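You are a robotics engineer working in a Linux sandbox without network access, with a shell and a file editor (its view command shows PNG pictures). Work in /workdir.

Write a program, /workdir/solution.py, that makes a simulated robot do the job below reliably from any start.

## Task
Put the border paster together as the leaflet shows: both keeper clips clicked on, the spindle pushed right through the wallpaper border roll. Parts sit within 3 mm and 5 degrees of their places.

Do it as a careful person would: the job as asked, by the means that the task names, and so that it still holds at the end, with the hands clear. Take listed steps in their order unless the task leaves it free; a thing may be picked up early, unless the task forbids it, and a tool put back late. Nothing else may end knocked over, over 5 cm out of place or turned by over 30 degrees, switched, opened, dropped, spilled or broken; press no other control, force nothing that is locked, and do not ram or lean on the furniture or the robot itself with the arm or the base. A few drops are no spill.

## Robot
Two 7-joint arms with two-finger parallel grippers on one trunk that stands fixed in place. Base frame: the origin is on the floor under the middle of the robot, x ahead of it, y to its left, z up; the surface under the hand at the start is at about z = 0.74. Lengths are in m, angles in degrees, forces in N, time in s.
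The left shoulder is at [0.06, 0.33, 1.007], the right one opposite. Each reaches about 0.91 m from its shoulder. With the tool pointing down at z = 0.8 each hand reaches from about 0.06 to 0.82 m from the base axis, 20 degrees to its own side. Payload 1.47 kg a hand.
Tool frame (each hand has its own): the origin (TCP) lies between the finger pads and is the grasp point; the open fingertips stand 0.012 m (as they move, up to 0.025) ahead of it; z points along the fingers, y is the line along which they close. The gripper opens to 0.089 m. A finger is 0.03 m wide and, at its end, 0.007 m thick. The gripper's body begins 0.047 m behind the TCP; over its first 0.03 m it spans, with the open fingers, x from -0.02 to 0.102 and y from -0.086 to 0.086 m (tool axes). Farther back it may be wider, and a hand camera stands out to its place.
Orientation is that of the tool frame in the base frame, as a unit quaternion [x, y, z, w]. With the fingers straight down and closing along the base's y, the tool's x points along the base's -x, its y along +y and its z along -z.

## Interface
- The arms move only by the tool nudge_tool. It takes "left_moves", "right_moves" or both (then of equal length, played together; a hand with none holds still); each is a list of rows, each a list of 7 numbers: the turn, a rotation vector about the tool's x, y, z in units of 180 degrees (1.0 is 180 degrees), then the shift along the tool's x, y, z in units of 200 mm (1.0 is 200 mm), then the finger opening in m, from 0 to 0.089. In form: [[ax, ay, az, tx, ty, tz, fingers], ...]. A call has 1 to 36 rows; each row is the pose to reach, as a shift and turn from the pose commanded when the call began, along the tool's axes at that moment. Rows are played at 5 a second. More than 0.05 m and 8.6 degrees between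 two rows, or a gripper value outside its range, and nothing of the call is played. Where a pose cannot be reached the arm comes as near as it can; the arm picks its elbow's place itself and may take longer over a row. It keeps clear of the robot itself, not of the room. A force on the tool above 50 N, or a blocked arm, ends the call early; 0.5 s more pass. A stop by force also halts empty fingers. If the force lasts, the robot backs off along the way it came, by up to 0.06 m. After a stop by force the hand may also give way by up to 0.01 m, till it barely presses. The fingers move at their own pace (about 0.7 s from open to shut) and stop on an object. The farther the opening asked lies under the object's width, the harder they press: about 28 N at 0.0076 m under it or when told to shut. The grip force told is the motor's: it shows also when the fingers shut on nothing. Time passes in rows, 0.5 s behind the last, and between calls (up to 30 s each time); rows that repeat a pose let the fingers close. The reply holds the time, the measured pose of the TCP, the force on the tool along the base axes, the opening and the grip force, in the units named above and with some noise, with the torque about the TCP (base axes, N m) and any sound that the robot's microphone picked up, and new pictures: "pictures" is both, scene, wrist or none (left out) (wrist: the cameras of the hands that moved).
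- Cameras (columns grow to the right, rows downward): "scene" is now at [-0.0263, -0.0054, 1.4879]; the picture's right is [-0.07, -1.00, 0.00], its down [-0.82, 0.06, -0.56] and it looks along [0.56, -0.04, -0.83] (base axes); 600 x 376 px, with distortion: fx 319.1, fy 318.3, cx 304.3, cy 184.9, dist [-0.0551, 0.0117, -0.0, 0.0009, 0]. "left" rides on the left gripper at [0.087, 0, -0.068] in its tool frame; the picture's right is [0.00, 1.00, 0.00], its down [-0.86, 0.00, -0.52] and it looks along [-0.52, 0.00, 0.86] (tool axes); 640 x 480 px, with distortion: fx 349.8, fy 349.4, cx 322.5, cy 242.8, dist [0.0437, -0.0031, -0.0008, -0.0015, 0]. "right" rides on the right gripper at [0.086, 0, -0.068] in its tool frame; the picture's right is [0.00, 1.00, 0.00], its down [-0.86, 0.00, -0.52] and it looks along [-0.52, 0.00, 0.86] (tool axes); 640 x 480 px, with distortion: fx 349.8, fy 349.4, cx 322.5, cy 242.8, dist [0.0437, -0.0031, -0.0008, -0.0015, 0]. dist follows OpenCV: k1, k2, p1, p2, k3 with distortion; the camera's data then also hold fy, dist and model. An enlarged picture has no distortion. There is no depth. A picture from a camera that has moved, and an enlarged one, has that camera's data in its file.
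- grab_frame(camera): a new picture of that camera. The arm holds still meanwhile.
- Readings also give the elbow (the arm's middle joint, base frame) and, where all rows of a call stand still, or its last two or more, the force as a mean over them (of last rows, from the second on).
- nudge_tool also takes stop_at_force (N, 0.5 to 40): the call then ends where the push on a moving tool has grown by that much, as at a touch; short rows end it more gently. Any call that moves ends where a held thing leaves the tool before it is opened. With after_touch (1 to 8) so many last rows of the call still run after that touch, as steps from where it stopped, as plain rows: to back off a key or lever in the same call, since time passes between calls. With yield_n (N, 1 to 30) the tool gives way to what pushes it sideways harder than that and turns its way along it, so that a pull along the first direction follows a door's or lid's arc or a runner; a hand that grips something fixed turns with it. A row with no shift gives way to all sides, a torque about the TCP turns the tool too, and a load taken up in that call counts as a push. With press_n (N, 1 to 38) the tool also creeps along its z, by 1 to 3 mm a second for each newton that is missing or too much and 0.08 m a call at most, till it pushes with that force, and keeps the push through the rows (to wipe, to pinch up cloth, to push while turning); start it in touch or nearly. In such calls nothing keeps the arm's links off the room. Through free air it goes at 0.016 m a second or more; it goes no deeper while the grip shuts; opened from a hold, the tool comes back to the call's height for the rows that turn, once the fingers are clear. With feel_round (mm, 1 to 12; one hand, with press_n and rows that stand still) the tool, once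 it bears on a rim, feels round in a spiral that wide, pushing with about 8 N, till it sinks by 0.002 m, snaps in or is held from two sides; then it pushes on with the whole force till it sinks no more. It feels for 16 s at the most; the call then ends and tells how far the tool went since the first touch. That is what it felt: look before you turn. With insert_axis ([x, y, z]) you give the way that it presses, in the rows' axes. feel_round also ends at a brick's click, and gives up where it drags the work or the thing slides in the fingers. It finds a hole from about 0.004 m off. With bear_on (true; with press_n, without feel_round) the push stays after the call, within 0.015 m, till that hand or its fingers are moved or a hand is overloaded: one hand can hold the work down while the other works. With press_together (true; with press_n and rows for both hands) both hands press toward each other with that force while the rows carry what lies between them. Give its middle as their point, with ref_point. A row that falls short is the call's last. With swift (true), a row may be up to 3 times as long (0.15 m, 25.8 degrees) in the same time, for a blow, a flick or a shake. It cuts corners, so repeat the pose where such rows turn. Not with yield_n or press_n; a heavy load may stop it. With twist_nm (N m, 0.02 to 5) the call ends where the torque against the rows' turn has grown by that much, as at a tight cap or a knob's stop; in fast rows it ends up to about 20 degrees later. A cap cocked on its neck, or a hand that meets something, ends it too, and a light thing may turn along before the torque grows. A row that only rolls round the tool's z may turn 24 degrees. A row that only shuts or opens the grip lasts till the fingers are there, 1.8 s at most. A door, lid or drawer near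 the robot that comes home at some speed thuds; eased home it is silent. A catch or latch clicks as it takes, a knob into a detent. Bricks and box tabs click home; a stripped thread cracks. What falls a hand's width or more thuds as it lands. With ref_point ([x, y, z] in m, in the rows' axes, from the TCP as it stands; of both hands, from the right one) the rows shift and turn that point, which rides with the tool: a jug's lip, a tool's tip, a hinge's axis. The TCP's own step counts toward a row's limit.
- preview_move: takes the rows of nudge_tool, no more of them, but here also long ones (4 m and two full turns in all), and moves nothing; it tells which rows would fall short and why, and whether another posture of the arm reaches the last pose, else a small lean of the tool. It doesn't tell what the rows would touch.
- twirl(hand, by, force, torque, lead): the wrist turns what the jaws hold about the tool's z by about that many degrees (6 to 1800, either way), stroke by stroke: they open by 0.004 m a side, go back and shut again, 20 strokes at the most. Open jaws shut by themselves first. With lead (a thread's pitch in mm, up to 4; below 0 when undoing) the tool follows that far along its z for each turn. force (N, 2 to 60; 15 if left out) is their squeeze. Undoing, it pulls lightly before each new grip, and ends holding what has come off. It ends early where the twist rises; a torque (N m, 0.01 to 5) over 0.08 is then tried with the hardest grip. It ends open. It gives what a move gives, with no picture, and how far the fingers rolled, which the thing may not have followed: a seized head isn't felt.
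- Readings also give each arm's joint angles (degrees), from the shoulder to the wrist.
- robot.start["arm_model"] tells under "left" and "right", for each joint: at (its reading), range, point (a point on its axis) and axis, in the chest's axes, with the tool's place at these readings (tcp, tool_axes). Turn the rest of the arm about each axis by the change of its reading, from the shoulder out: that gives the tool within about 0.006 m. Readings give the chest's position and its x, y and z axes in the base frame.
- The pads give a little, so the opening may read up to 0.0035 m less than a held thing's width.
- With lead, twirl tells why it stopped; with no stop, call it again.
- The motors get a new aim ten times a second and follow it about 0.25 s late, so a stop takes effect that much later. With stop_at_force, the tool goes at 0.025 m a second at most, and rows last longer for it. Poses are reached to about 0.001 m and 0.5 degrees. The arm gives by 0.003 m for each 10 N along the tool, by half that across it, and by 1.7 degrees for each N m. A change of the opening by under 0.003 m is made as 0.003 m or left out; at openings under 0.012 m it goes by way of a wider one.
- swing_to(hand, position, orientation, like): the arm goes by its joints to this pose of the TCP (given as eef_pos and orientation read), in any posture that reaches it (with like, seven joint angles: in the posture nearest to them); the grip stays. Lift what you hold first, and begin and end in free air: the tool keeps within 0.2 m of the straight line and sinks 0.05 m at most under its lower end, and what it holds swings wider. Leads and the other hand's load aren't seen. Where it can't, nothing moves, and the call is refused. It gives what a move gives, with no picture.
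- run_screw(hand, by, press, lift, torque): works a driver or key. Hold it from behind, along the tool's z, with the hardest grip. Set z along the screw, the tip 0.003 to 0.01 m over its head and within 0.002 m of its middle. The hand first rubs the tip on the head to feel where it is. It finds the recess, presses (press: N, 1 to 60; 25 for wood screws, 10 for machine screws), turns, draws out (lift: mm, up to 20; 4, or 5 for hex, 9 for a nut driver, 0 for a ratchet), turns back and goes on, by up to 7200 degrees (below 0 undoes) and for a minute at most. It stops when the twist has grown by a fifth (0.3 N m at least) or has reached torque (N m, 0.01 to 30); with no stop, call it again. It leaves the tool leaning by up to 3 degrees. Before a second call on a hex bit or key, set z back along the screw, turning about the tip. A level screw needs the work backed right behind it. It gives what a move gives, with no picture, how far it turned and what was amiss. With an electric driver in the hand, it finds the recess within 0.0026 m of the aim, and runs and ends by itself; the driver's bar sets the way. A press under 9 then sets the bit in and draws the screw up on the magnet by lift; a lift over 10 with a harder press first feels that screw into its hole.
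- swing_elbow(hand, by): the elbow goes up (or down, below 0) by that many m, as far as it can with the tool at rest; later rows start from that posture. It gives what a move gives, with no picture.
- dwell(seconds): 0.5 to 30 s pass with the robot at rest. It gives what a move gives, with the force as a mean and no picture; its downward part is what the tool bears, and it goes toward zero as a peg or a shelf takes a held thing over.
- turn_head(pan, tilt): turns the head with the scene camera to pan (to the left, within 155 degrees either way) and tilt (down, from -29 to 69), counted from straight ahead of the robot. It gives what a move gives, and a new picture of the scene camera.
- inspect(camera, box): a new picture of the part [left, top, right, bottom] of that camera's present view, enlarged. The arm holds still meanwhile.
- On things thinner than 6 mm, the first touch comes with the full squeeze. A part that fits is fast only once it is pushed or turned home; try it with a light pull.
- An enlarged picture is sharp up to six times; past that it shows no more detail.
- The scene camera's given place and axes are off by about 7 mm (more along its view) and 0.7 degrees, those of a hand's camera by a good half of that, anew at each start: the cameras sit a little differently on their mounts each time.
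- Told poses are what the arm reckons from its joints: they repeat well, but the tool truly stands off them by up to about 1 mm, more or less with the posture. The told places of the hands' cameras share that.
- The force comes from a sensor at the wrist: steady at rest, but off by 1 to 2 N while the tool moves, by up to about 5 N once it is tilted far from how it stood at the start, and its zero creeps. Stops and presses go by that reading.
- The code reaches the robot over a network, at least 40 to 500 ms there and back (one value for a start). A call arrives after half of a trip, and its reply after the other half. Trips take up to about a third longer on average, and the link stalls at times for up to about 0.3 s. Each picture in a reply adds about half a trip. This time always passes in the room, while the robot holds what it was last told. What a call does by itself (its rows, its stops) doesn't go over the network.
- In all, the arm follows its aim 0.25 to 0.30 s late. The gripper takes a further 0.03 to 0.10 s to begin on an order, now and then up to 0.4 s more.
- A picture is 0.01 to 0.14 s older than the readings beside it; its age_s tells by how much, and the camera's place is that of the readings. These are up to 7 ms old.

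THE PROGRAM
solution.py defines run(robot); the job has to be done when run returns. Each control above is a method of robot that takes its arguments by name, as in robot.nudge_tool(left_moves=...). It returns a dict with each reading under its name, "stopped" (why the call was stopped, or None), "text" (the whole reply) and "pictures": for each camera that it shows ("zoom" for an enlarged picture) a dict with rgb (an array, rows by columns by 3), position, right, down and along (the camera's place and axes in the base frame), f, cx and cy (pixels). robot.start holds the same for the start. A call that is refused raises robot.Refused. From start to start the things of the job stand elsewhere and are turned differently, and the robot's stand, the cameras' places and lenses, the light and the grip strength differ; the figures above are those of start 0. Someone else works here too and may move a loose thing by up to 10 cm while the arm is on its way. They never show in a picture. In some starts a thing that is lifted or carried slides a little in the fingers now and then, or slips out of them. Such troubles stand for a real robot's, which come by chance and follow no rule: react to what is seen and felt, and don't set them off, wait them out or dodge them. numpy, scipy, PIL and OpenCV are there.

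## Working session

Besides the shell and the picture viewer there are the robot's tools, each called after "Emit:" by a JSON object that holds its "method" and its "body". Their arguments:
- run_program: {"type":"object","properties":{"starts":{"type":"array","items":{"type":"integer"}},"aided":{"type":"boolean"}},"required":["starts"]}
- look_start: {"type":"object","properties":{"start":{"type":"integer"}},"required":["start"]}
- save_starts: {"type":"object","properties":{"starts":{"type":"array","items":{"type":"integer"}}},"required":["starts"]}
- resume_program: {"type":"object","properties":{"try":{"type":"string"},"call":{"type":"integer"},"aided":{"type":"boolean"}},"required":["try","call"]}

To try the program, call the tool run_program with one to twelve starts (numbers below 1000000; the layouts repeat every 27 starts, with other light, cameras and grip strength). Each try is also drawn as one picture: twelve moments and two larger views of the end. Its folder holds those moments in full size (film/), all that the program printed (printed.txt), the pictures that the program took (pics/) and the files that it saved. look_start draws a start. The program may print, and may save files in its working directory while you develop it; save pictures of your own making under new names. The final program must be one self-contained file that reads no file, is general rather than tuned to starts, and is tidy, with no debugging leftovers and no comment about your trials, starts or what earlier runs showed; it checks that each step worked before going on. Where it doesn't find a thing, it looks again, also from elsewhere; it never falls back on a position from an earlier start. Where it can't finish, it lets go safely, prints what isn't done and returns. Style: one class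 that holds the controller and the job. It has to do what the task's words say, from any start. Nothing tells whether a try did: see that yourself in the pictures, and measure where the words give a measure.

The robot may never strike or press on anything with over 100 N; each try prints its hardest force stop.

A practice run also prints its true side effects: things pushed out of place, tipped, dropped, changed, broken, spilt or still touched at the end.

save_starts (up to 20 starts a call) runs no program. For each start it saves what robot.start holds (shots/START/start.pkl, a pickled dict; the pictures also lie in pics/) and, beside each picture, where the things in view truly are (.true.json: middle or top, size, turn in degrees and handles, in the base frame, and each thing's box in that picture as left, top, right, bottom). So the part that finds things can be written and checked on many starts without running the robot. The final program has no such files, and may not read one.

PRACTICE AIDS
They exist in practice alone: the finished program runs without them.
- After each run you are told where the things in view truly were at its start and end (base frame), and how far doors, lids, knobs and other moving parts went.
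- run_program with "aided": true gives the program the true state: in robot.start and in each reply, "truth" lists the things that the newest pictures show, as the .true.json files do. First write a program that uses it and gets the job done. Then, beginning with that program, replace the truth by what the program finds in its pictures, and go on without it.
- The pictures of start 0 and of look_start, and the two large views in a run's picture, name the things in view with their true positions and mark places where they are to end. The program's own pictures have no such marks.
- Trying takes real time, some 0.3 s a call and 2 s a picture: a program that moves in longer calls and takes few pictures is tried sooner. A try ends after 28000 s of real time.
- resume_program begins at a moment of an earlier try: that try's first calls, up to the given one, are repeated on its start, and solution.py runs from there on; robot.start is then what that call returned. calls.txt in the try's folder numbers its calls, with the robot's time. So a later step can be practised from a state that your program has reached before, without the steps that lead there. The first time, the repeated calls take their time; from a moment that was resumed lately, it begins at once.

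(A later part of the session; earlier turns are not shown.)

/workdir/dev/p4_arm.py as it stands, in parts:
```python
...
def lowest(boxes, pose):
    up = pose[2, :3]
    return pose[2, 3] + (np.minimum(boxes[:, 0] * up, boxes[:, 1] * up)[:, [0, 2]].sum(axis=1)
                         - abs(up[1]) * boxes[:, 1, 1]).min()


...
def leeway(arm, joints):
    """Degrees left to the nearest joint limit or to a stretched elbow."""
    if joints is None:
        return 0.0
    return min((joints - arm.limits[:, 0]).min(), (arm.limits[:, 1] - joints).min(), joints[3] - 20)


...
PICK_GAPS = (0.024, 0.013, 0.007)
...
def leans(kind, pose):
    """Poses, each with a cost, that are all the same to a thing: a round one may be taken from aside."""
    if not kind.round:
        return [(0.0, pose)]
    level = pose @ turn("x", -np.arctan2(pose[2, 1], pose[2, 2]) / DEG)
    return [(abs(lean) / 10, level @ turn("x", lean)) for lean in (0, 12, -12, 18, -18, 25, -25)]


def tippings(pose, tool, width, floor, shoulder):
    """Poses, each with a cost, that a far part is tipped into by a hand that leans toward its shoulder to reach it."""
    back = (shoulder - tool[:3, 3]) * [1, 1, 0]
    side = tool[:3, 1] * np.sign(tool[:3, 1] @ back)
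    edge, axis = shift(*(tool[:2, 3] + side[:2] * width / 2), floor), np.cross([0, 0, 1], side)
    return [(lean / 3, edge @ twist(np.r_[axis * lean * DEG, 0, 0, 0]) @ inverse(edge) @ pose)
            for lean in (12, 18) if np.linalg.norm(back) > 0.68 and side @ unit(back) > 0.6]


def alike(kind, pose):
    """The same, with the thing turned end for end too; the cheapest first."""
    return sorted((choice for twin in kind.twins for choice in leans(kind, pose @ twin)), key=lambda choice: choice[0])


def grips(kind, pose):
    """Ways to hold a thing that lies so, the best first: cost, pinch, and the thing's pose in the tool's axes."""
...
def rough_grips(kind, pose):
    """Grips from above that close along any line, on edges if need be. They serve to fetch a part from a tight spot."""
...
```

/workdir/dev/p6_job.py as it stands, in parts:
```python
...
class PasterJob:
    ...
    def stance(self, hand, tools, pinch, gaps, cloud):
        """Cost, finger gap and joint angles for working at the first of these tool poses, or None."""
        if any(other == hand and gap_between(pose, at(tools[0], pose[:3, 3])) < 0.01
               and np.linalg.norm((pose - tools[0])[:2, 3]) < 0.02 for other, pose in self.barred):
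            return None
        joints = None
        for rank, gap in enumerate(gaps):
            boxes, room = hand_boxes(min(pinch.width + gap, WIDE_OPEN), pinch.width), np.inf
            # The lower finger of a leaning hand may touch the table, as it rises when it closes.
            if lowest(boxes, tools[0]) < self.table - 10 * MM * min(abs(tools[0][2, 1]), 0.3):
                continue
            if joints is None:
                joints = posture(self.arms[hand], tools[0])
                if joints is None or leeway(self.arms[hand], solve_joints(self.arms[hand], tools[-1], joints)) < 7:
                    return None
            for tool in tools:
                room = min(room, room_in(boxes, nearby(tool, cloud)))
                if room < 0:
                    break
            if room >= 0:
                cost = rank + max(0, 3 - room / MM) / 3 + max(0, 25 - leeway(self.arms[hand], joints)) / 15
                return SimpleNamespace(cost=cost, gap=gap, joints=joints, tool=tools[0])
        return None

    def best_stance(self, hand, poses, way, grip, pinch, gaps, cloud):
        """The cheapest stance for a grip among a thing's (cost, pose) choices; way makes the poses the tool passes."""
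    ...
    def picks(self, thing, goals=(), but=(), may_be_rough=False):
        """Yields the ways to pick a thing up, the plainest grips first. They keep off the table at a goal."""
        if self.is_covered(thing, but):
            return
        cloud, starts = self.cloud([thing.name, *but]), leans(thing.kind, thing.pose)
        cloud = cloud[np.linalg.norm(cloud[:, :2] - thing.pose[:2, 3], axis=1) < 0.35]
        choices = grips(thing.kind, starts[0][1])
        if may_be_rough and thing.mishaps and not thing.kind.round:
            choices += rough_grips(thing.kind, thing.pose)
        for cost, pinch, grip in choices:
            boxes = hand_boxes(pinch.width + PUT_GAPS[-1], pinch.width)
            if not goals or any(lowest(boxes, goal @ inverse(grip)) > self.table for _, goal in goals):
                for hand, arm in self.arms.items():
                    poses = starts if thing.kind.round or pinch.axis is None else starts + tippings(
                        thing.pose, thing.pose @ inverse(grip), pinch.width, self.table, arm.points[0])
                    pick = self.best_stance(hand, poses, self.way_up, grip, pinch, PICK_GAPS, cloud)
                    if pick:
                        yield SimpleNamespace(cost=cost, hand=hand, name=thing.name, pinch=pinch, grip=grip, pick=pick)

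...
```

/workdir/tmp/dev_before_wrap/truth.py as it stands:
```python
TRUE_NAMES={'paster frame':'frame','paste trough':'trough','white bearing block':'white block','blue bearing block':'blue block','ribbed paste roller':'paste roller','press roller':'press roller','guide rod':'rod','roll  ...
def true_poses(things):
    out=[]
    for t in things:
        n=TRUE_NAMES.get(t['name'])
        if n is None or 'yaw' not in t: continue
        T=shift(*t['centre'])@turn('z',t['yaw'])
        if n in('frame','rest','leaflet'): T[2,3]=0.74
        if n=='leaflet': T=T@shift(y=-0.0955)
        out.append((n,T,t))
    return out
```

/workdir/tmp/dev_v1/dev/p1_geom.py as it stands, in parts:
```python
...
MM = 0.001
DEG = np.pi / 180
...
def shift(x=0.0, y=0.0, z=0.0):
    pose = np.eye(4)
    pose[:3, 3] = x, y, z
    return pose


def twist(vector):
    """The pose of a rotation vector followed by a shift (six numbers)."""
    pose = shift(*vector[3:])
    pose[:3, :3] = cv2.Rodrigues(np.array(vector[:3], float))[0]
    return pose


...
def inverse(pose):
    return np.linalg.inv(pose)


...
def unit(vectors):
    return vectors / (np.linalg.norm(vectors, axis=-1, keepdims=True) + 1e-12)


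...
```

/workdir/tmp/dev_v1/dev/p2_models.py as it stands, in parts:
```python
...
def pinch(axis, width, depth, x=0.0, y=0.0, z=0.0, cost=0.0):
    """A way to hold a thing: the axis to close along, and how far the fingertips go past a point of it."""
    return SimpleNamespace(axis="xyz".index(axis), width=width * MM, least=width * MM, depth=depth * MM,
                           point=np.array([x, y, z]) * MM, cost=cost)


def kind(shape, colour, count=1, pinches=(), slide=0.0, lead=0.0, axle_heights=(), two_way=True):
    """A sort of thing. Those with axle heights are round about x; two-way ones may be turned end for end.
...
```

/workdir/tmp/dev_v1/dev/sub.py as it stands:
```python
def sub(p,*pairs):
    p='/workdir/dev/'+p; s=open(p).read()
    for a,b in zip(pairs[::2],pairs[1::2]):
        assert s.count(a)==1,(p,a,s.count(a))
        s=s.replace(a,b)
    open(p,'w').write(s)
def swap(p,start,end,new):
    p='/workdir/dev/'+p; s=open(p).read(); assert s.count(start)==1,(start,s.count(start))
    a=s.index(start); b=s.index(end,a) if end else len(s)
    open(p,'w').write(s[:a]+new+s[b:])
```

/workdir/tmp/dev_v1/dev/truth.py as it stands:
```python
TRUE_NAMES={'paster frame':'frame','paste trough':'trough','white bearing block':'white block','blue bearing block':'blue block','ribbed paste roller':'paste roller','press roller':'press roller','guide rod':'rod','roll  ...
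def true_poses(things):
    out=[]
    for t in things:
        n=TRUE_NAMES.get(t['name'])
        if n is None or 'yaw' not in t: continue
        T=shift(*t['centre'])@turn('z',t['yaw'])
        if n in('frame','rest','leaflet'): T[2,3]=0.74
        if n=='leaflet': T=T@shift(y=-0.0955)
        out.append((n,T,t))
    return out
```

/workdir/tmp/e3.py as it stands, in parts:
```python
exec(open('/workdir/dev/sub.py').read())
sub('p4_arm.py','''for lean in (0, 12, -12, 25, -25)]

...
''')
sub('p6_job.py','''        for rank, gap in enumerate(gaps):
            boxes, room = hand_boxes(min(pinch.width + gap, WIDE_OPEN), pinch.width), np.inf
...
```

Emit:
{"method": "run_program", "body": {"starts": [24,51,78,105]}}

```text
start 24: the program ran to its end; ended at 716 s after 388 calls; force stops 0; side effects: none; picture: runs/031_start24/film.png
truly, at the start (base frame, m): paster frame middle [0.686, 0.009, 0.791], turned 91.0 degrees; paste trough middle [0.637, -0.224, 0.756], turned 179.0 degrees; white bearing block middle [0.521, -0.082, 0.752], turned -72.0 degrees; blue bearing block middle [0.507, 0.052, 0.757], turned 118.0 degrees; white bearing block middle [0.534, -0.165, 0.752], turned -52.0 degrees; blue bearing block middle [0.492, -0.006, 0.757], turned -151.0 degrees; ribbed paste roller middle [0.583, 0.287, 0.772], turned -109.0 degrees; press roller middle [0.65, 0.264, 0.772], turned -109.0 degrees; guide rod middle [0.845, 0.119, 0.747], turned 93.0 degrees; roll spindle middle [0.761, 0.218, 0.772], turned -109.0 degrees; wiper bar middle [0.827, -0.282, 0.75], turned -92.0 degrees; wallpaper border roll middle [0.799, -0.438, 0.766], turned 160.0 degrees; keeper clip middle [0.682, -0.384, 0.746], turned -15.0 degrees;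 keeper clip middle [0.652, -0.481, 0.746], turned 44.0 degrees; roller rest middle [0.673, 0.256, 0.758], turned -109.0 degrees
truly, at the end (base frame, m): paster frame middle [0.658, -0.052, 0.791], turned 107.0 degrees; paste trough middle [0.693, -0.042, 0.764], turned 107.0 degrees; white bearing block middle [0.669, 0.033, 0.788], turned 107.0 degrees; blue bearing block middle [0.669, 0.033, 0.817], turned -73.0 degrees; ribbed paste roller middle [0.692, -0.042, 0.792], turned -73.0 degrees; press roller middle [0.691, -0.043, 0.826], turned -73.0 degrees; guide rod middle [0.644, -0.058, 0.8], turned 107.0 degrees; roll spindle middle [0.592, -0.066, 0.784], turned 107.0 degrees; wiper bar middle [0.738, -0.029, 0.796], turned -73.0 degrees; wallpaper border roll middle [0.594, -0.071, 0.785], turned 107.0 degrees; keeper clip middle [0.669, 0.033, 0.84], turned 107.0 degrees; keeper clip middle [0.715, -0.116, 0.84], turned 107.0 degrees; green mailer left front ear middle [0.515, -0.745, 0.741], turned to -0.0 degrees (shut 90.0, open 0.0); green mailer left inner wall middle [0.586, -0.676, 0.741], turned to -0.0 degrees (shut 90.0, open 0.0); green mailer left wall top middle [0.586, -0.705, 0.741], turned to -0.0 degrees (shut 90.0, open 0.0); green mailer left outer wall middle [0.586, -0.735, 0.741], turned to -0.0 degrees (shut 90.0, open 0.0)
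truly, parts that move: green mailer left front ear turns from 90 (shut) to 0 (open) degrees: -0 at the start, -0 to -0 on the way, -0 at the end; green mailer left inner wall turns from 90 (shut) to 0 (open) degrees: -0 at the start, -0 to -0 on the way, -0 at the end; green mailer left wall top turns from 90 (shut) to 0 (open) degrees: -0 at the start, -0 to -0 on the way, -0 at the end; green mailer left outer wall turns from 90 (shut) to 0 (open) degrees: -0 at the start, -0 to -0 on the way, -0 at the end
The paster is put together.

start 51: the program ran to its end; ended at 741 s after 397 calls; force stops 0; side effects: none; picture: runs/031_start51/film.png
truly, at the start (base frame, m): paster frame middle [0.686, 0.009, 0.791], turned 91.0 degrees; paste trough middle [0.637, -0.224, 0.756], turned 179.0 degrees; white bearing block middle [0.521, -0.082, 0.752], turned -72.0 degrees; blue bearing block middle [0.507, 0.052, 0.757], turned 118.0 degrees; white bearing block middle [0.534, -0.165, 0.752], turned -52.0 degrees; blue bearing block middle [0.492, -0.006, 0.757], turned -151.0 degrees; ribbed paste roller middle [0.583, 0.287, 0.772], turned -109.0 degrees; press roller middle [0.65, 0.264, 0.772], turned -109.0 degrees; guide rod middle [0.845, 0.119, 0.747], turned 93.0 degrees; roll spindle middle [0.761, 0.218, 0.772], turned -109.0 degrees; wiper bar middle [0.827, -0.282, 0.75], turned -92.0 degrees; wallpaper border roll middle [0.799, -0.438, 0.766], turned 160.0 degrees; keeper clip middle [0.682, -0.384, 0.746], turned -15.0 degrees; keeper clip middle [0.652, -0.481, 0.746], turned 44.0 degrees; roller rest middle [0.673, 0.256, 0.758], turned -109.0 degrees
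truly, at the end (base frame, m): paster frame middle [0.66, -0.051, 0.791], turned 107.0 degrees; paste trough middle [0.694, -0.041, 0.764], turned -73.0 degrees; blue bearing block middle [0.717, -0.115, 0.817], turned 107.0 degrees; white bearing block middle [0.67, 0.034, 0.788], turned 107.0 degrees; blue bearing block middle [0.67, 0.034, 0.817], turned -73.0 degrees; ribbed paste roller middle [0.693, -0.041, 0.792], turned -73.0 degrees; press roller middle [0.694, -0.042, 0.826], turned -73.0 degrees; guide rod middle [0.645, -0.056, 0.8], turned 107.0 degrees; roll spindle middle [0.593, -0.065, 0.784], turned 107.0 degrees; wiper bar middle [0.739, -0.027, 0.796], turned -73.0 degrees; wallpaper border roll middle [0.596, -0.07, 0.785], turned 107.0 degrees; keeper clip middle [0.717, -0.115, 0.84], turned 108.0 degrees; keeper clip middle [0.67, 0.034, 0.84], turned 107.0 degrees; green mailer left front ear middle [0.515, -0.745, 0.741], turned to -0.0 degrees (shut 90.0, open 0.0); green mailer left inner wall middle [0.586, -0.676, 0.741], turned to -0.0 degrees (shut 90.0, open 0.0); green mailer left wall top middle [0.586, -0.705, 0.741], turned to -0.0 degrees (shut 90.0, open 0.0)
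truly, parts that move: green mailer left front ear turns from 90 (shut) to 0 (open) degrees: -0 at the start, -0 to -0 on the way, -0 at the end; green mailer left inner wall turns from 90 (shut) to 0 (open) degrees: -0 at the start, -0 to -0 on the way, -0 at the end; green mailer left wall top turns from 90 (shut) to 0 (open) degrees: -0 at the start, -0 to -0 on the way, -0 at the end
Setback: found no way to take the rod.
The paster is put together.

start 78: the program ran to its end; ended at 783 s after 408 calls; force stops 0; side effects: none; picture: runs/031_start78/film.png
truly, at the start (base frame, m): paster frame middle [0.686, 0.009, 0.791], turned 91.0 degrees; paste trough middle [0.636, -0.225, 0.756], turned 179.0 degrees; white bearing block middle [0.521, -0.082, 0.752], turned -72.0 degrees; blue bearing block middle [0.507, 0.052, 0.757], turned 118.0 degrees; white bearing block middle [0.534, -0.165, 0.752], turned -52.0 degrees; blue bearing block middle [0.492, -0.006, 0.757], turned -151.0 degrees; ribbed paste roller middle [0.584, 0.286, 0.772], turned -109.0 degrees; press roller middle [0.65, 0.263, 0.772], turned -109.0 degrees; guide rod middle [0.845, 0.119, 0.747], turned 93.0 degrees; roll spindle middle [0.761, 0.218, 0.772], turned -109.0 degrees; wiper bar middle [0.827, -0.282, 0.75], turned -92.0 degrees; wallpaper border roll middle [0.799, -0.438, 0.766], turned 160.0 degrees; keeper clip middle [0.682, -0.384, 0.746], turned -15.0 degrees; keeper clip middle [0.652, -0.481, 0.746], turned 44.0 degrees; roller rest middle [0.673, 0.255, 0.758], turned -109.0 degrees
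truly, at the end (base frame, m): paster frame middle [0.659, -0.051, 0.791], turned 108.0 degrees; paste trough middle [0.693, -0.041, 0.764], turned -72.0 degrees; white bearing block middle [0.668, 0.034, 0.788], turned 108.0 degrees; blue bearing block middle [0.667, 0.033, 0.817], turned -72.0 degrees; blue bearing block middle [0.716, -0.115, 0.817], turned 108.0 degrees; ribbed paste roller middle [0.692, -0.041, 0.792], turned -73.0 degrees; press roller middle [0.692, -0.041, 0.826], turned -72.0 degrees; guide rod middle [0.644, -0.057, 0.8], turned 108.0 degrees; roll spindle middle [0.592, -0.066, 0.784], turned 108.0 degrees; wiper bar middle [0.738, -0.026, 0.796], turned -72.0 degrees; wallpaper border roll middle [0.595, -0.07, 0.785], turned 108.0 degrees; keeper clip middle [0.668, 0.034, 0.84], turned 108.0 degrees; keeper clip middle [0.716, -0.114, 0.84], turned 108.0 degrees; green mailer left front ear middle [0.515, -0.745, 0.741], turned to -0.0 degrees (shut 90.0, open 0.0); green mailer left inner wall middle [0.586, -0.676, 0.741], turned to -0.0 degrees (shut 90.0, open 0.0); green mailer left wall top middle [0.586, -0.705, 0.741], turned to -0.0 degrees (shut 90.0, open 0.0)
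truly, parts that move: green mailer left front ear turns from 90 (shut) to 0 (open) degrees: -0 at the start, -0 to -0 on the way, -0 at the end; green mailer left inner wall turns from 90 (shut) to 0 (open) degrees: -0 at the start, -0 to -0 on the way, -0 at the end; green mailer left wall top turns from 90 (shut) to 0 (open) degrees: -0 at the start, -0 to -0 on the way, -0 at the end
The paster is put together.

start 105: the program ran to its end; ended at 785 s after 407 calls; force stops 0; side effects: none; picture: runs/031_start105/film.png
truly, at the start (base frame, m): paster frame middle [0.686, 0.009, 0.791], turned 91.0 degrees; paste trough middle [0.637, -0.224, 0.756], turned 179.0 degrees; white bearing block middle [0.521, -0.082, 0.752], turned -72.0 degrees; blue bearing block middle [0.507, 0.052, 0.757], turned 118.0 degrees; white bearing block middle [0.534, -0.165, 0.752], turned -52.0 degrees; blue bearing block middle [0.492, -0.006, 0.757], turned -151.0 degrees; ribbed paste roller middle [0.583, 0.287, 0.772], turned -109.0 degrees; press roller middle [0.65, 0.264, 0.772], turned -109.0 degrees; guide rod middle [0.845, 0.119, 0.747], turned 93.0 degrees; roll spindle middle [0.761, 0.218, 0.772], turned -109.0 degrees; wiper bar middle [0.827, -0.282, 0.75], turned -92.0 degrees; keeper clip middle [0.682, -0.384, 0.746], turned -15.0 degrees; keeper clip middle [0.652, -0.481, 0.746], turned 44.0 degrees; roller rest middle [0.673, 0.256, 0.758], turned -109.0 degrees
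truly, at the end (base frame, m): paster frame middle [0.658, -0.054, 0.791], turned 106.0 degrees; paste trough middle [0.693, -0.045, 0.764], turned -74.0 degrees; white bearing block middle [0.714, -0.119, 0.788], turned -74.0 degrees; blue bearing block middle [0.714, -0.12, 0.817], turned 106.0 degrees; white bearing block middle [0.67, 0.03, 0.788], turned 106.0 degrees; blue bearing block middle [0.67, 0.03, 0.817], turned -74.0 degrees; ribbed paste roller middle [0.692, -0.045, 0.792], turned -74.0 degrees; press roller middle [0.692, -0.046, 0.826], turned -74.0 degrees; guide rod middle [0.644, -0.06, 0.8], turned 106.0 degrees; roll spindle middle [0.591, -0.067, 0.784], turned 106.0 degrees; wiper bar middle [0.738, -0.032, 0.796], turned -74.0 degrees; wallpaper border roll middle [0.594, -0.072, 0.785], turned 106.0 degrees; keeper clip middle [0.67, 0.031, 0.84], turned -74.0 degrees; keeper clip middle [0.714, -0.119, 0.84], turned 106.0 degrees; green mailer left front ear middle [0.515, -0.745, 0.741], turned to -0.0 degrees (shut 90.0, open 0.0); green mailer left inner wall middle [0.586, -0.676, 0.741], turned to -0.0 degrees (shut 90.0, open 0.0)
truly, parts that move: green mailer left front ear turns from 90 (shut) to 0 (open) degrees: -0 at the start, -0 to -0 on the way, -0 at the end; green mailer left inner wall turns from 90 (shut) to 0 (open) degrees: -0 at the start, -0 to -0 on the way, -0 at the end; green mailer left wall top turns from 90 (shut) to 0 (open) degrees: -0 at the start, -0 to -0 on the way, -0 at the end
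Setback: the fingers missed the clip 2.
The paster is put together.
```

```bash
cd /workdir && for r in 24 51 78 105; do echo "== $r"; awk '/DRAG/{p=1} /STEP roll/{p=0} p' runs/031_start$r/log.txt | cut -c1-175 | grep -v "dragplay\|DRAG" | head -32; done
```

```text
== 24
[473]   took left cost 0.0 tilt 0 gaps 13/0 g 12.0 F 27.8 q [35, 56, 0, 56, 0, 68, -143]
[484]   dragged [646.63 -45.61 740.5 ] 92.61 
[497]   took left cost 0.0 tilt 0 gaps 13/0 g 12.0 F 28.1 q [41, 58, 0, 53, 0, 69, -137]
[504]   dragged [635.8  -32.31 740.4 ] 79.76 
[504] STEP wiper #274
[527]   took right cost 8.3 tilt 12 gaps 24/5 g 14.5 F 28.0 q [3, 68, 0, 47, -1, 53, 95]
[529]   at lift #282 held 0.66/331 slid [0.0, 1.1, -0.3]
[531]   #285 held 0.63/327 slid [-0.3, 1.2, -0.8] off [2.1, 0.0, 67.3, -0.2, -0.6, 0.3] lag [0.8, 0.4, -0.1]
[534]   #287 held 0.66/331 slid [-0.4, 1.0, -0.1] off [-0.0, -0.2, 31.7, -0.2, -0.1, 0.2] lag [-0.2, -0.1, 0.6]
[538]    #289 feel 6 stop short 12.4 [-0.8, -0.5, 0.8]
[548]    #290 ROUND ['uch: [-0.0024, -0.0016, -0.0122]'] : it sank and bears again, or is held from two sid
[548]   #291 held 0.98/285 slid [0.8, -0.4, -1.3] frame [-1.0, 0.9, -0.2, -0.0, -0.0, -0.4] off [-1.2, -0.5, -0.6, -0.6, -0.4, 0.2] lag [0.0, 0.0, 0.0]
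[552]   #295 fitted 0.78/334 [-1.2, 0.3, -0.2, -0.5, -0.2, 0.0] true 
[552] STEP rod #295
[577]   took left cost 6.3 tilt 23 gaps 7/8 g 13.2 F 27.6 q [13, 76, 0, 36, 13, 48, -84]
[579]   at lift #309 held 0.94/155 slid [0.2, 0.1, -1.1]
[583]   #314 held 0.93/156 slid [0.1, 0.0, -0.8] frame [1.1, 0.2, -0.6, 0.0, 0.0, 0.2] off [-0.7, 0.5, 60.7, -0.1, -0.9, -0.1] lag [0.3, 0.6, -0.1]
[587]   #316 held 0.95/155 slid [0.2, -0.0, -0.7] off [0.2, 0.5, 27.9, 0.2, -0.6, -0.0] lag [0.1, 0.2, -0.1]
[591]    #318 feel 6 ran short 2.5 [-1.7, 0.4, 2.0]
[591]   #319 held 0.93/154 slid [-0.2, -0.0, -0.9] off [-0.4, -0.3, 0.7, -0.2, -0.9, -0.1] lag [-0.3, -0.1, 2.5]
[596]   #323 fitted 0.83/192 [-0.2, 0.4, -0.0, -0.1, 0.0, 0.2] true 
[612]   took right cost 0.0 tilt 0 gaps 13/0 g 12.0 F 27.9 q [25, 26, 0, 108, 0, 46, 36]
[622]   dragged [658.21 -51.56 740.35] 107.11 
== 51
[487]   took left cost 0.0 tilt 0 gaps 13/0 g 11.9 F 27.5 q [35, 56, 0, 56, 0, 68, -143]
[498]   #271 observe frame  moved blue block 14 clip 24
[498]   dragged [648.02 -47.49 739.75] 92.5 
[511]   took left cost 0.0 tilt 0 gaps 13/0 g 11.9 F 27.8 q [41, 59, 0, 52, 0, 69, -137]
[518]   dragged [636.3  -33.42 739.98] 79.32 
[518] STEP wiper #282
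[541]   took right cost 8.3 tilt 12 gaps 24/5 g 15.0 F 27.3 q [3, 67, 0, 47, -1, 53, 95]
[543]   at lift #290 held 0.57/312 slid [0.2, -0.4, -0.1]
[544]   #293 held 0.57/311 slid [0.0, -0.5, -0.1] frame [1.5, 1.2, 0.5, 0.1, -0.1, 0.4] off [-2.3, -1.6, 69.1, -0.3, -0.3, -0.3] lag [-0.4, -0.2, -0.1]
[548]   #295 held 0.58/311 slid [0.3, 0.6, -0.6] off [0.1, -0.2, 32.2, 0.1, -0.8, -0.2] lag [0.0, -0.1, 0.4]
[552]    #297 feel 6 stop short 13.0 [-0.1, -0.8, -0.1]
[558]    #298 ROUND ['uch: [-0.0008, -0.0013, -0.0124]'] : it sank and bears again, or is held from two sid
[558]   #299 held 0.72/280 slid [-0.0, -0.7, -0.1] off [-1.5, -0.4, -0.0, 0.2, -0.4, 0.0] lag [0.0, 0.0, 0.0]
[562]   #303 fitted 0.83/335 [-1.4, 0.4, 0.1, -0.9, -0.2, -0.0] true 
[562] STEP rod #303
[571] PRINT Setback: found no way to take the rod.
[571] SEARCH frame #307
[578]   #310 discover new rod unfound []
[578]   #310 observe frame  moved spindle4
[578] STEP rod #310
[600]    #316 feel 6 stop short 3.5 [-0.6, 0.1, 0.8]
[601]   took left cost 6.7 tilt 23 gaps 7/8 g 13.3 F 28.1 q [13, 79, 0, 31, 13, 50, -84]
[603]   at lift #318 held 0.89/167 slid [-0.3, -0.1, -0.1]
[608]   #323 held 0.91/169 slid [0.3, -0.2, -0.1] off [-0.1, -0.5, 61.1, -0.1, -0.0, -0.5] lag [0.3, -0.2, 0.2]
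[611]   #325 held 0.94/168 slid [0.2, 0.0, -1.1] off [0.0, 0.4, 27.3, -0.0, -1.1, -0.1] lag [-0.3, 0.5, -0.5]
[616]   #328 held 0.97/166 slid [-0.7, -0.2, 0.2] off [0.8, -0.2, 0.1, -0.2, 0.2, -0.1] lag [-0.1, 0.0, 1.2]
[620]   #332 fitted 0.82/192 [0.1, 0.8, 0.0, -0.2, -0.3, 0.2] true 
[636]   took right cost 0.0 tilt 0 gaps 13/0 g 11.9 F 27.7 q [25, 26, 0, 108, 0, 46, 35]
[646]   dragged [659.38 -50.39 740.11] 107.52 
== 78
[521]   took left cost 0.0 tilt 0 gaps 13/0 g 11.9 F 28.3 q [35, 56, 0, 56, 0, 68, -143]
[532]   dragged [645.65 -45.73 740.63] 93.1 
[545]   took left cost 0.0 tilt 0 gaps 13/0 g 11.9 F 27.7 q [41, 58, 0, 53, 0, 69, -136]
[551]   dragged [633.64 -33.03 740.59] 80.27 
[551] STEP wiper #285
[574]   took right cost 8.3 tilt 12 gaps 24/5 g 14.3 F 28.1 q [3, 67, 0, 47, -1, 53, 95]
[577]   at lift #293 held 0.52/277 slid [0.3, -0.2, -0.4]
[578]   #296 held 0.53/272 slid [0.1, -0.2, -0.8] off [1.1, 0.8, 69.2, -0.2, -0.7, 0.5] lag [0.3, 0.6, -0.3]
[582]   #298 held 0.66/286 slid [-0.3, 1.2, -0.2] frame [-0.6, -0.9, 0.3, -0.1, -0.1, -0.1] off [1.0, 0.7, 30.8, -0.0, -0.3, 0.0] lag [-0.2, 0.0, 0.4]
[586]    #300 feel 6 stop short 14.3 [1.8, -1.0, 0.8]
[592]    #301 ROUND ['ouch: [-0.0013, -0.0015, -0.002]'] : it sank and bears again, or is held from two sid
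[592]   #302 held 0.54/272 slid [-0.2, 0.4, -1.2] off [-0.5, -1.0, 11.0, -1.3, -1.9, 0.1] lag [0.0, 0.0, 0.0]
[596]   #305 held 0.49/287 slid [0.3, 0.0, 0.6] off [0.6, 0.3, 32.3, 0.0, 0.5, 0.0] lag [0.8, 0.1, -0.1]
[600]    #307 feel 6 stop short 15.0 [-1.2, -0.5, 1.5]
[607]    #308 ROUND ['ouch: [-0.0005, 0.0003, -0.0028]'] : it sank and bears again, or is held from two sid
[607]   #309 held 0.51/262 slid [0.2, 0.0, -0.6] off [0.5, -0.9, 9.9, -0.3, -1.5, 0.0] lag [0.0, 0.0, 0.0]
[611]   #312 held 0.52/277 slid [0.2, 0.2, 0.8] off [-0.5, -0.6, 30.9, 0.1, 0.7, -0.1] lag [-0.1, -1.0, -0.7]
[616]    #314 feel 6 stop short 9.5 [-1.1, -1.1, -0.4]
[622]    #315 ROUND ['uch: [-0.0005, -0.0002, -0.0077]'] : it sank and bears again, or is held from two sid
[622]   #316 held 0.58/255 slid [0.2, -0.1, -0.6] off [0.5, -0.4, 0.6, -0.6, -0.9, 0.0] lag [0.0, 0.0, 0.0]
[626]   #320 fitted 0.93/339 [0.1, 0.4, 0.5, -1.1, -0.4, -0.0] true 
[626] STEP rod #320
[643]   took left cost 6.6 tilt 23 gaps 7/8 g 13.3 F 28.5 q [13, 78, 0, 33, 13, 49, -83]
[645]   at lift #328 held 0.90/157 slid [0.1, 0.0, -1.8]
[651]   #333 held 0.95/158 slid [0.0, 0.2, -1.7] frame [1.5, 0.6, 0.3, -0.0, -0.0, 0.3] off [-0.7, -1.0, 59.4, -0.0, -1.7, -0.2] lag [0.3, -0.4, -0.3]
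[654]   #335 held 0.98/156 slid [0.4, 0.1, -0.9] off [-0.4, -0.2, 27.5, -0.1, -0.8, -0.3] lag [-0.1, -0.3, -0.7]
[659]    #337 feel 6 ran short 2.6 [0.0, 0.6, 1.2]
[659]   #338 held 0.94/155 slid [-0.5, -0.1, -0.8] off [0.6, -0.1, 0.7, 0.0, -0.9, -0.1] lag [-0.4, -0.5, 2.5]
[663]   #342 fitted 0.84/192 [0.1, 0.2, -0.1, -0.1, 0.4, 0.2] true 
[680]   took right cost 0.0 tilt 0 gaps 13/0 g 11.9 F 27.2 q [25, 26, 0, 108, 0, 46, 35]
[691]   dragged [658.42 -51.72 740.08] 108.11 
== 105
[538]   took left cost 0.0 tilt 0 gaps 13/0 g 11.9 F 27.8 q [35, 56, 0, 56, 0, 68, -144]
[549]   dragged [646.96 -47.16 740.74] 91.93 
[562]   took left cost 0.0 tilt 0 gaps 13/0 g 11.9 F 27.9 q [41, 58, 0, 53, 0, 69, -137]
[569]   dragged [634.86 -34.84 740.62] 78.61 
[569] STEP wiper #298
[595]   took right cost 8.3 tilt 12 gaps 24/5 g 14.3 F 27.7 q [3, 68, 0, 47, -1, 53, 95]
[598]   at lift #306 held 0.60/263 slid [-0.1, 0.3, -1.9]
[599]   #309 held 0.66/262 slid [2.0, 0.6, -2.2] off [-1.6, -0.3, 69.2, -0.4, -2.1, 0.3] lag [-0.6, -0.0, -0.0]
[602]   #311 held 0.60/267 slid [-1.4, 1.1, 0.9] frame [1.1, 0.1, -0.1, -0.0, -0.0, 0.0] off [-0.3, 0.1, 30.4, -0.3, 0.9, 0.1] lag [-0.3, 0.3, -0.3]
[607]    #313 feel 6 stop short 13.8 [3.1, 0.9, 0.3]
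[615]    #314 ROUND ['uch: [-0.0019, -0.0015, -0.0116]'] : it sank and bears again, or is held from two sid
[615]   #315 held 0.92/229 slid [0.3, 0.1, -2.3] off [-2.0, -0.4, 0.3, 0.3, 1.4, -0.0] lag [0.0, 0.0, 0.0]
[621]   #320 fitted 0.87/337 [-1.2, 0.3, -0.2, -0.9, -0.3, -0.1] true 
[621] STEP rod #320
[638]   took left cost 6.2 tilt 23 gaps 7/8 g 13.3 F 28.4 q [13, 75, 0, 37, 13, 47, 97]
[640]   at lift #328 held 0.84/183 slid [-1.0, -0.1, 0.2]
[645]   #333 held 0.84/183 slid [-1.5, -0.3, 0.6] frame [-1.4, -0.0, 0.8, 0.0, 0.0, 0.0] off [0.1, 0.3, 60.2, 0.1, -0.4, -0.1] lag [-0.1, 0.2, 0.1]
[648]   #335 held 0.87/183 slid [0.1, -0.3, 0.1] off [-0.5, -0.2, 28.0, 0.1, -0.0, -0.2] lag [-0.1, 0.0, -0.2]
[653]    #337 feel 6 ran short 2.5 [0.1, -0.1, 3.3]
[653]   #338 held 0.93/181 slid [0.4, -0.2, 0.7] off [0.5, -0.1, 1.3, -0.1, -0.7, -0.1] lag [0.2, -0.7, 2.4]
[658]   #342 fitted 0.85/177 [-0.4, 0.7, 0.2, -0.1, -0.6, -0.2] true 
[676]   took right cost 0.0 tilt 0 gaps 13/0 g 11.9 F 27.6 q [25, 25, 0, 108, 0, 46, 37]
[686]   dragged [658.23 -54.65 740.12] 106.24 
```

View /workdir/runs/031_start51/film.png

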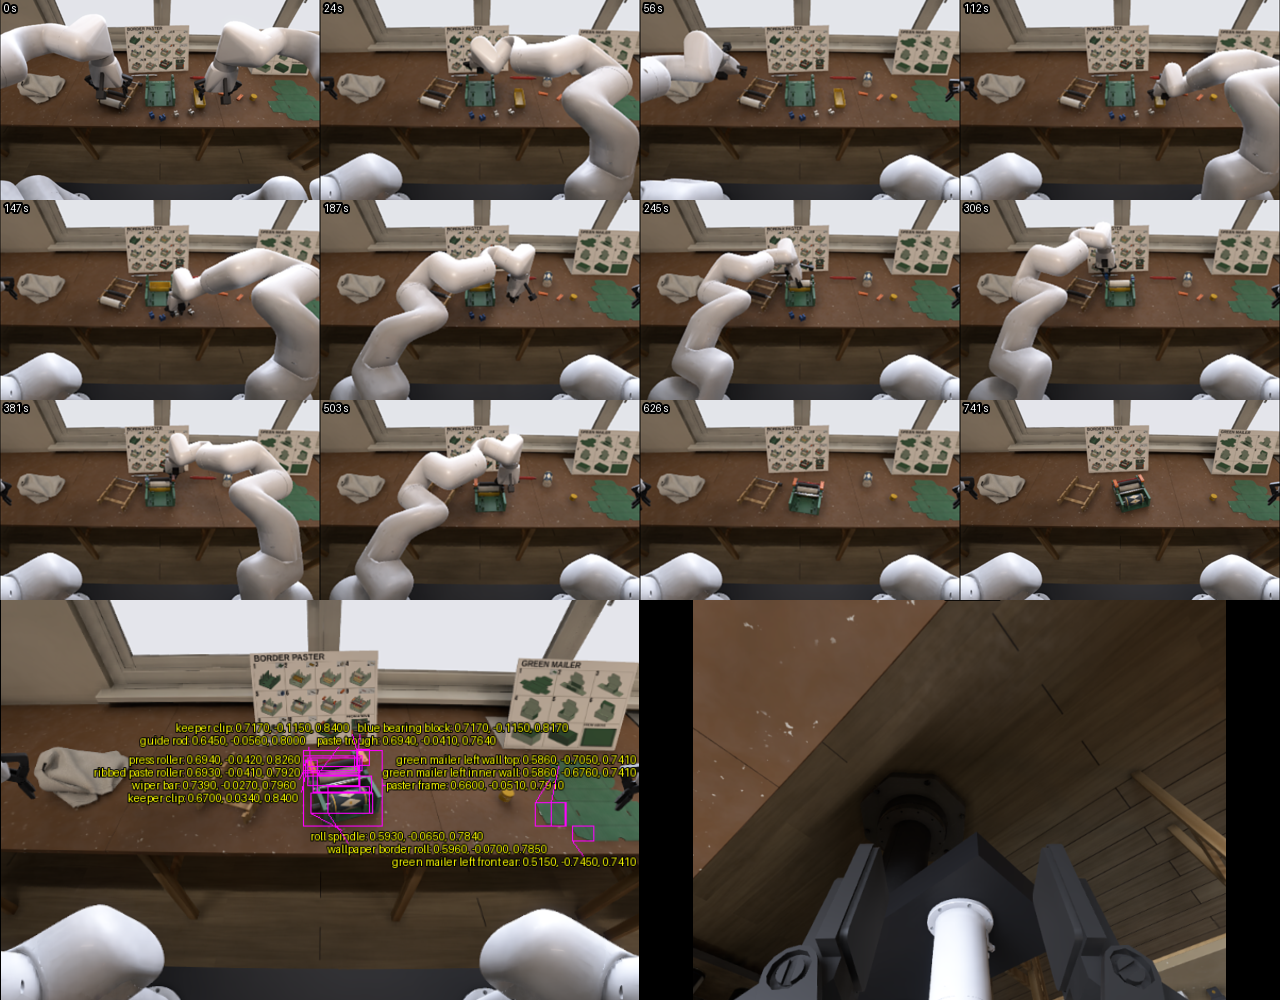

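```bash
cd /workdir && python3 dev/rv.py 031_start24 282 287 291 309; grep -h -A2 "STEP wiper" runs/02[5-6]*/log.txt | grep "took\|at lift" | cut -c1-100 | head -12
```

```text
[778]   took right cost 3.4 tilt 0 gaps 24/5 g 14.0 F 27.8 q [36, -5, 0, 162, 0, 23, -38]
[781]   at lift #372 held 0.92/315 slid [0.4, -1.0, 0.3]
[436]   took right cost 3.1 tilt 0 gaps 24/5 g 14.1 F 28.1 q [10, 32, 0, 108, 0, 41, 101]
[438]   at lift #235 held 0.90/322 slid [-0.3, -0.1, 0.3]
[636]   took right cost 3.2 tilt 0 gaps 24/5 g 14.0 F 23.1 q [-10, -1, 0, 158, 0, 24, -8]
[638]   at lift #302 held 0.94/310 slid [-0.1, -0.0, 0.4]
[558]   took right cost 3.1 tilt 0 gaps 24/5 g 13.9 F 24.4 q [11, 27, 0, 116, 0, 37, 10]
[561]   at lift #266 held 0.92/318 slid [0.1, -0.6, 0.7]
[543]   took right cost 3.1 tilt 0 gaps 24/5 g 14.0 F 27.2 q [19, 32, 0, 108, 0, 41, 140]
[546]   at lift #263 held 0.92/311 slid [-0.3, 0.0, 0.2]
[608]   took right cost 4.5 tilt 0 gaps 24/5 g 14.0 F 27.8 q [7, 64, 0, 50, 0, 66, 99]
[612]   at lift #277 held 0.93/297 slid [0.2, -0.0, 0.2]
```

View /workdir/tmp/v.png

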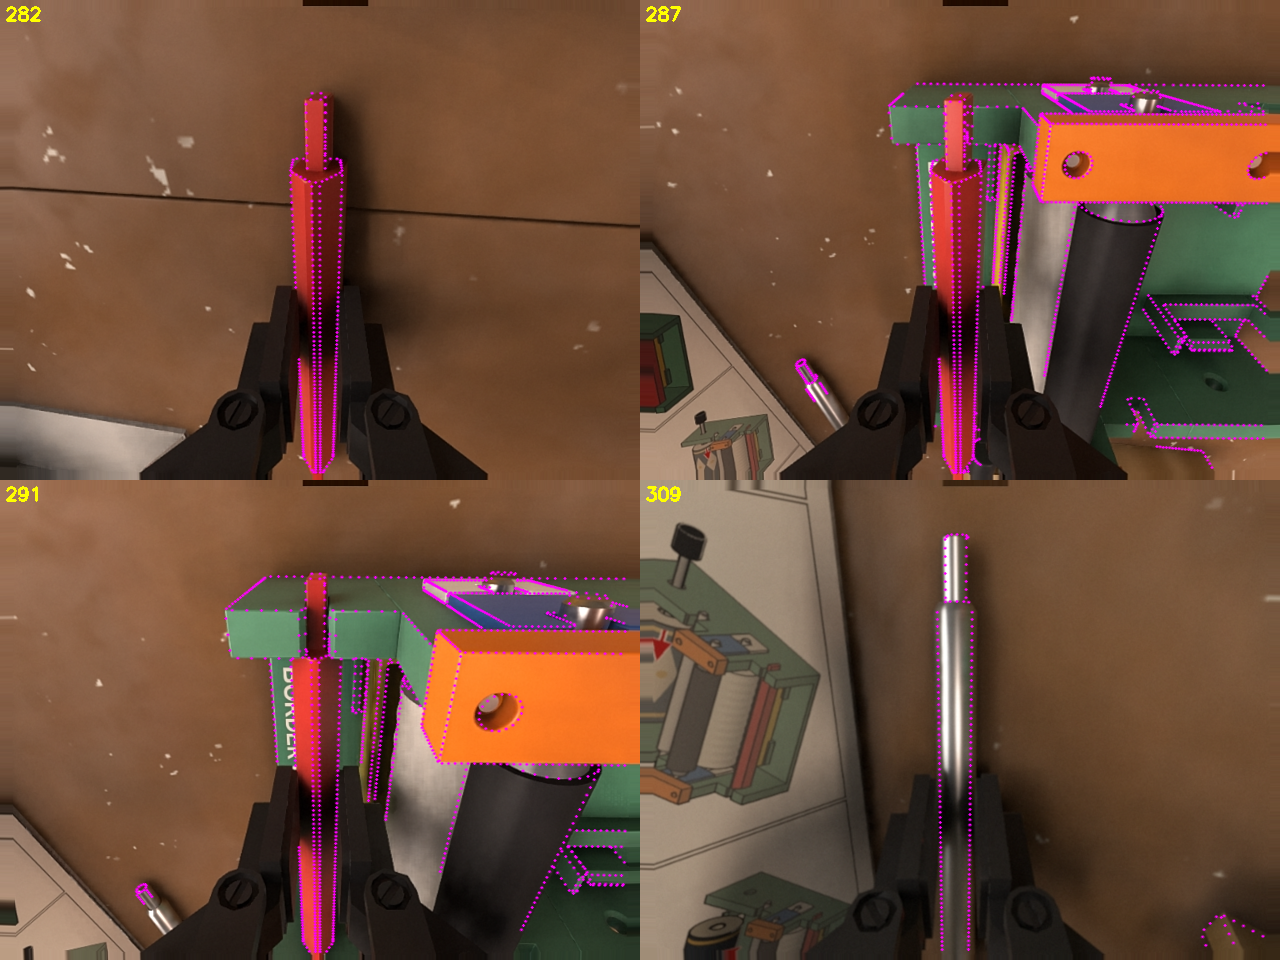

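```bash
cd /workdir && cat > tmp/e4.py <<'EOF'
exec(open('/workdir/dev/sub.py').read())
sub('p4_arm.py','(0, 12, -12, 18, -18, 25, -25)]','(0, 12, -12, 18, -18, 22, -22)]')
sub('p6_job.py','''            if lowest(boxes, tools[0]) < self.table - 10 * MM * min(abs(tools[0][2, 1]), 0.3):
                continue
''','''            sunk = max(0, self.table - lowest(boxes, tools[0]))
            if sunk > 12 * MM * min(abs(tools[0][2, 1]), 0.36):
                continue
''','''                cost = rank + max(0, 3 - room / MM) / 3 + max(0, 25 - leeway(self.arms[hand], joints)) / 15
''','''                cost = rank + sunk / MM + max(0, 3 - room / MM) / 3 + max(0, 25 - leeway(self.arms[hand], joints)) / 15
''','''        choices = grips(thing.kind, starts[0][1])
        if may_be_rough and thing.mishaps and not thing.kind.round:
            choices += rough_grips(thing.kind, thing.pose)
''','''        choices, may_be_rough = grips(thing.kind, starts[0][1]), may_be_rough and not thing.kind.round
        if may_be_rough and thing.mishaps:
            choices += rough_grips(thing.kind, thing.pose)
''','''                    poses = starts if thing.kind.round or pinch.axis is None else starts + tippings(
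                        thing.pose, thing.pose @ inverse(grip), pinch.width, self.table, arm.points[0])
                    pick = self.best_stance(hand, poses, self.way_up, grip, pinch, PICK_GAPS, cloud)
''','''                    tipped = tippings(thing.pose, grip, pinch, self.table, arm.points[0]) if may_be_rough else []
                    pick = self.best_stance(hand, starts + tipped, self.way_up, grip, pinch, PICK_GAPS, cloud)
''')
swap('p4_arm.py','def tippings(','def alike(','''def tippings(pose, grip, pinch, table, shoulder):
    """Poses, each with a cost, that a far part is tipped into by a hand that leans toward its shoulder to reach it."""
    tool = pose @ inverse(grip)
    back = (shoulder - tool[:3, 3]) * [1, 1, 0]
    side = tool[:3, 1] * np.sign(tool[:3, 1] @ back)
    edge, axis = shift(*(tool[:2, 3] + side[:2] * pinch.width / 2), table), np.cross([0, 0, 1], side)
    return [(lean / 3, edge @ twist(np.r_[axis * lean * DEG, 0, 0, 0]) @ inverse(edge) @ pose)
            for lean in (12, 18) if np.linalg.norm(back) > 0.68 and side @ unit(back) > 0.6]


''')
EOF
python3 tmp/e4.py; ls shots | tr '\n' ' '; echo; (timeout 570 python3 dev/dry.py 24 0 1 2 3 4 5 6 7 8 9 > tmp/dry_a.txt 2>&1 &) ; timeout 570 python3 dev/dry.py 10 11 12 13 14 15 16 17 18 19 > tmp/dry_b.txt 2>&1; sleep 20; cat tmp/dry_a.txt tmp/dry_b.txt | cut -c1-260
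```

```text
0 1 10 11 12 13 14 15 16 17 18 19 2 24 3 4 5 6 7 8 9 
24 yaw91  noleaflet trough:r2.8/15 DRAG(wiper [-48, -64] 0) ASIDE(wiper [-219, -43, 0]) wiper:r5.6/0 rod:l9.5/23 DRAG(roll [13, -7] 15) spindle:l2.9/0 40s
0 yaw-90  trough:r0.4/0 ASIDE(spindle [-185, -40, 0]) spindle:r2.5/0 29s
1 yaw-89  trough:l0.4/0 spindle:r3.7/12 17s
2 yaw-90  trough:r0.4/0 ASIDE(blue block 1 [138, -310, 0]) wiper:r3.6/0 spindle:r2.5/0 53s
3 yaw179  trough:r0.4/0 ASIDE(spindle [-187, 32, 0]) spindle:r2.5/0 20s
4 yaw-103  noleaflet trough:r0.6/0 spindle:r2.5/0 14s
5 yaw15  trough:l0.4/0 ASIDE(spindle [-181, 58, 0]) DRAG(roll [-4, -14] 15) spindle:l3.8/0 25s
6 yaw-95 ['rest'] noleaflet trough:r1.6/15 wiper:r4.5/0 ASIDE(spindle [-193, -137, -25]) rod:r10.9/37 DRAG(roll [-28, -9] -30) spindle:r3.2/0 49s
7 yaw-90  noleaflet trough:l0.4/0 ASIDE(spindle [-189, -27, 0]) spindle:r3.2/0 19s
10 yaw0  trough:l0.4/0 blue block 1:l9.5/45 ASIDE(spindle [-189, 5, 0]) DRAG(roll [-11, -27] 30) spindle:l2.9/0 43s
11 yaw-1  trough:r0.4/0 ASIDE(wiper [-113, -144, 0]) DRAG(roll [-12, -27] 30) spindle:l4.8/0 40s
12 yaw78  trough:l0.4/0 DRAG(roll [-29, -32] 45) spindle:r3.7/12 20s
13 yaw-84  trough:r0.4/0 spindle:r2.5/0 22s
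14 yaw96  trough:l0.4/0 ASIDE(spindle [-185, -41, 0]) rod:l5.6/19 DRAG(roll [14, -6] 15) spindle:r2.5/0 29s
15 yaw90  trough:l0.4/0 wiper:l6.0/0 ASIDE(spindle [-190, -1, 0]) DRAG(roll [-18, -23] 30) spindle:r3.2/0 25s
16 yaw102  trough:l0.4/0 clip 2:r3.6/15 wiper:r4.3/0 ASIDE(spindle [-182, -56, 0]) DRAG(roll [-39, 13] 15) spindle:r2.5/0 19s
17 yaw-92  noleaflet trough:r1.0/0 ASIDE(spindle [-191, -2, 0]) DRAG(roll [-13, 8] 15) spindle:r2.5/0 23s
18 yaw87  noleaflet trough:l0.4/0 ASIDE(spindle [-189, -10, 0]) DRAG(roll [27, -13] 30) spindle:r2.5/0 18s
19 yaw174  trough:l0.4/0 ASIDE(spindle [-184, 48, 0]) spindle:r2.7/0 20s
```

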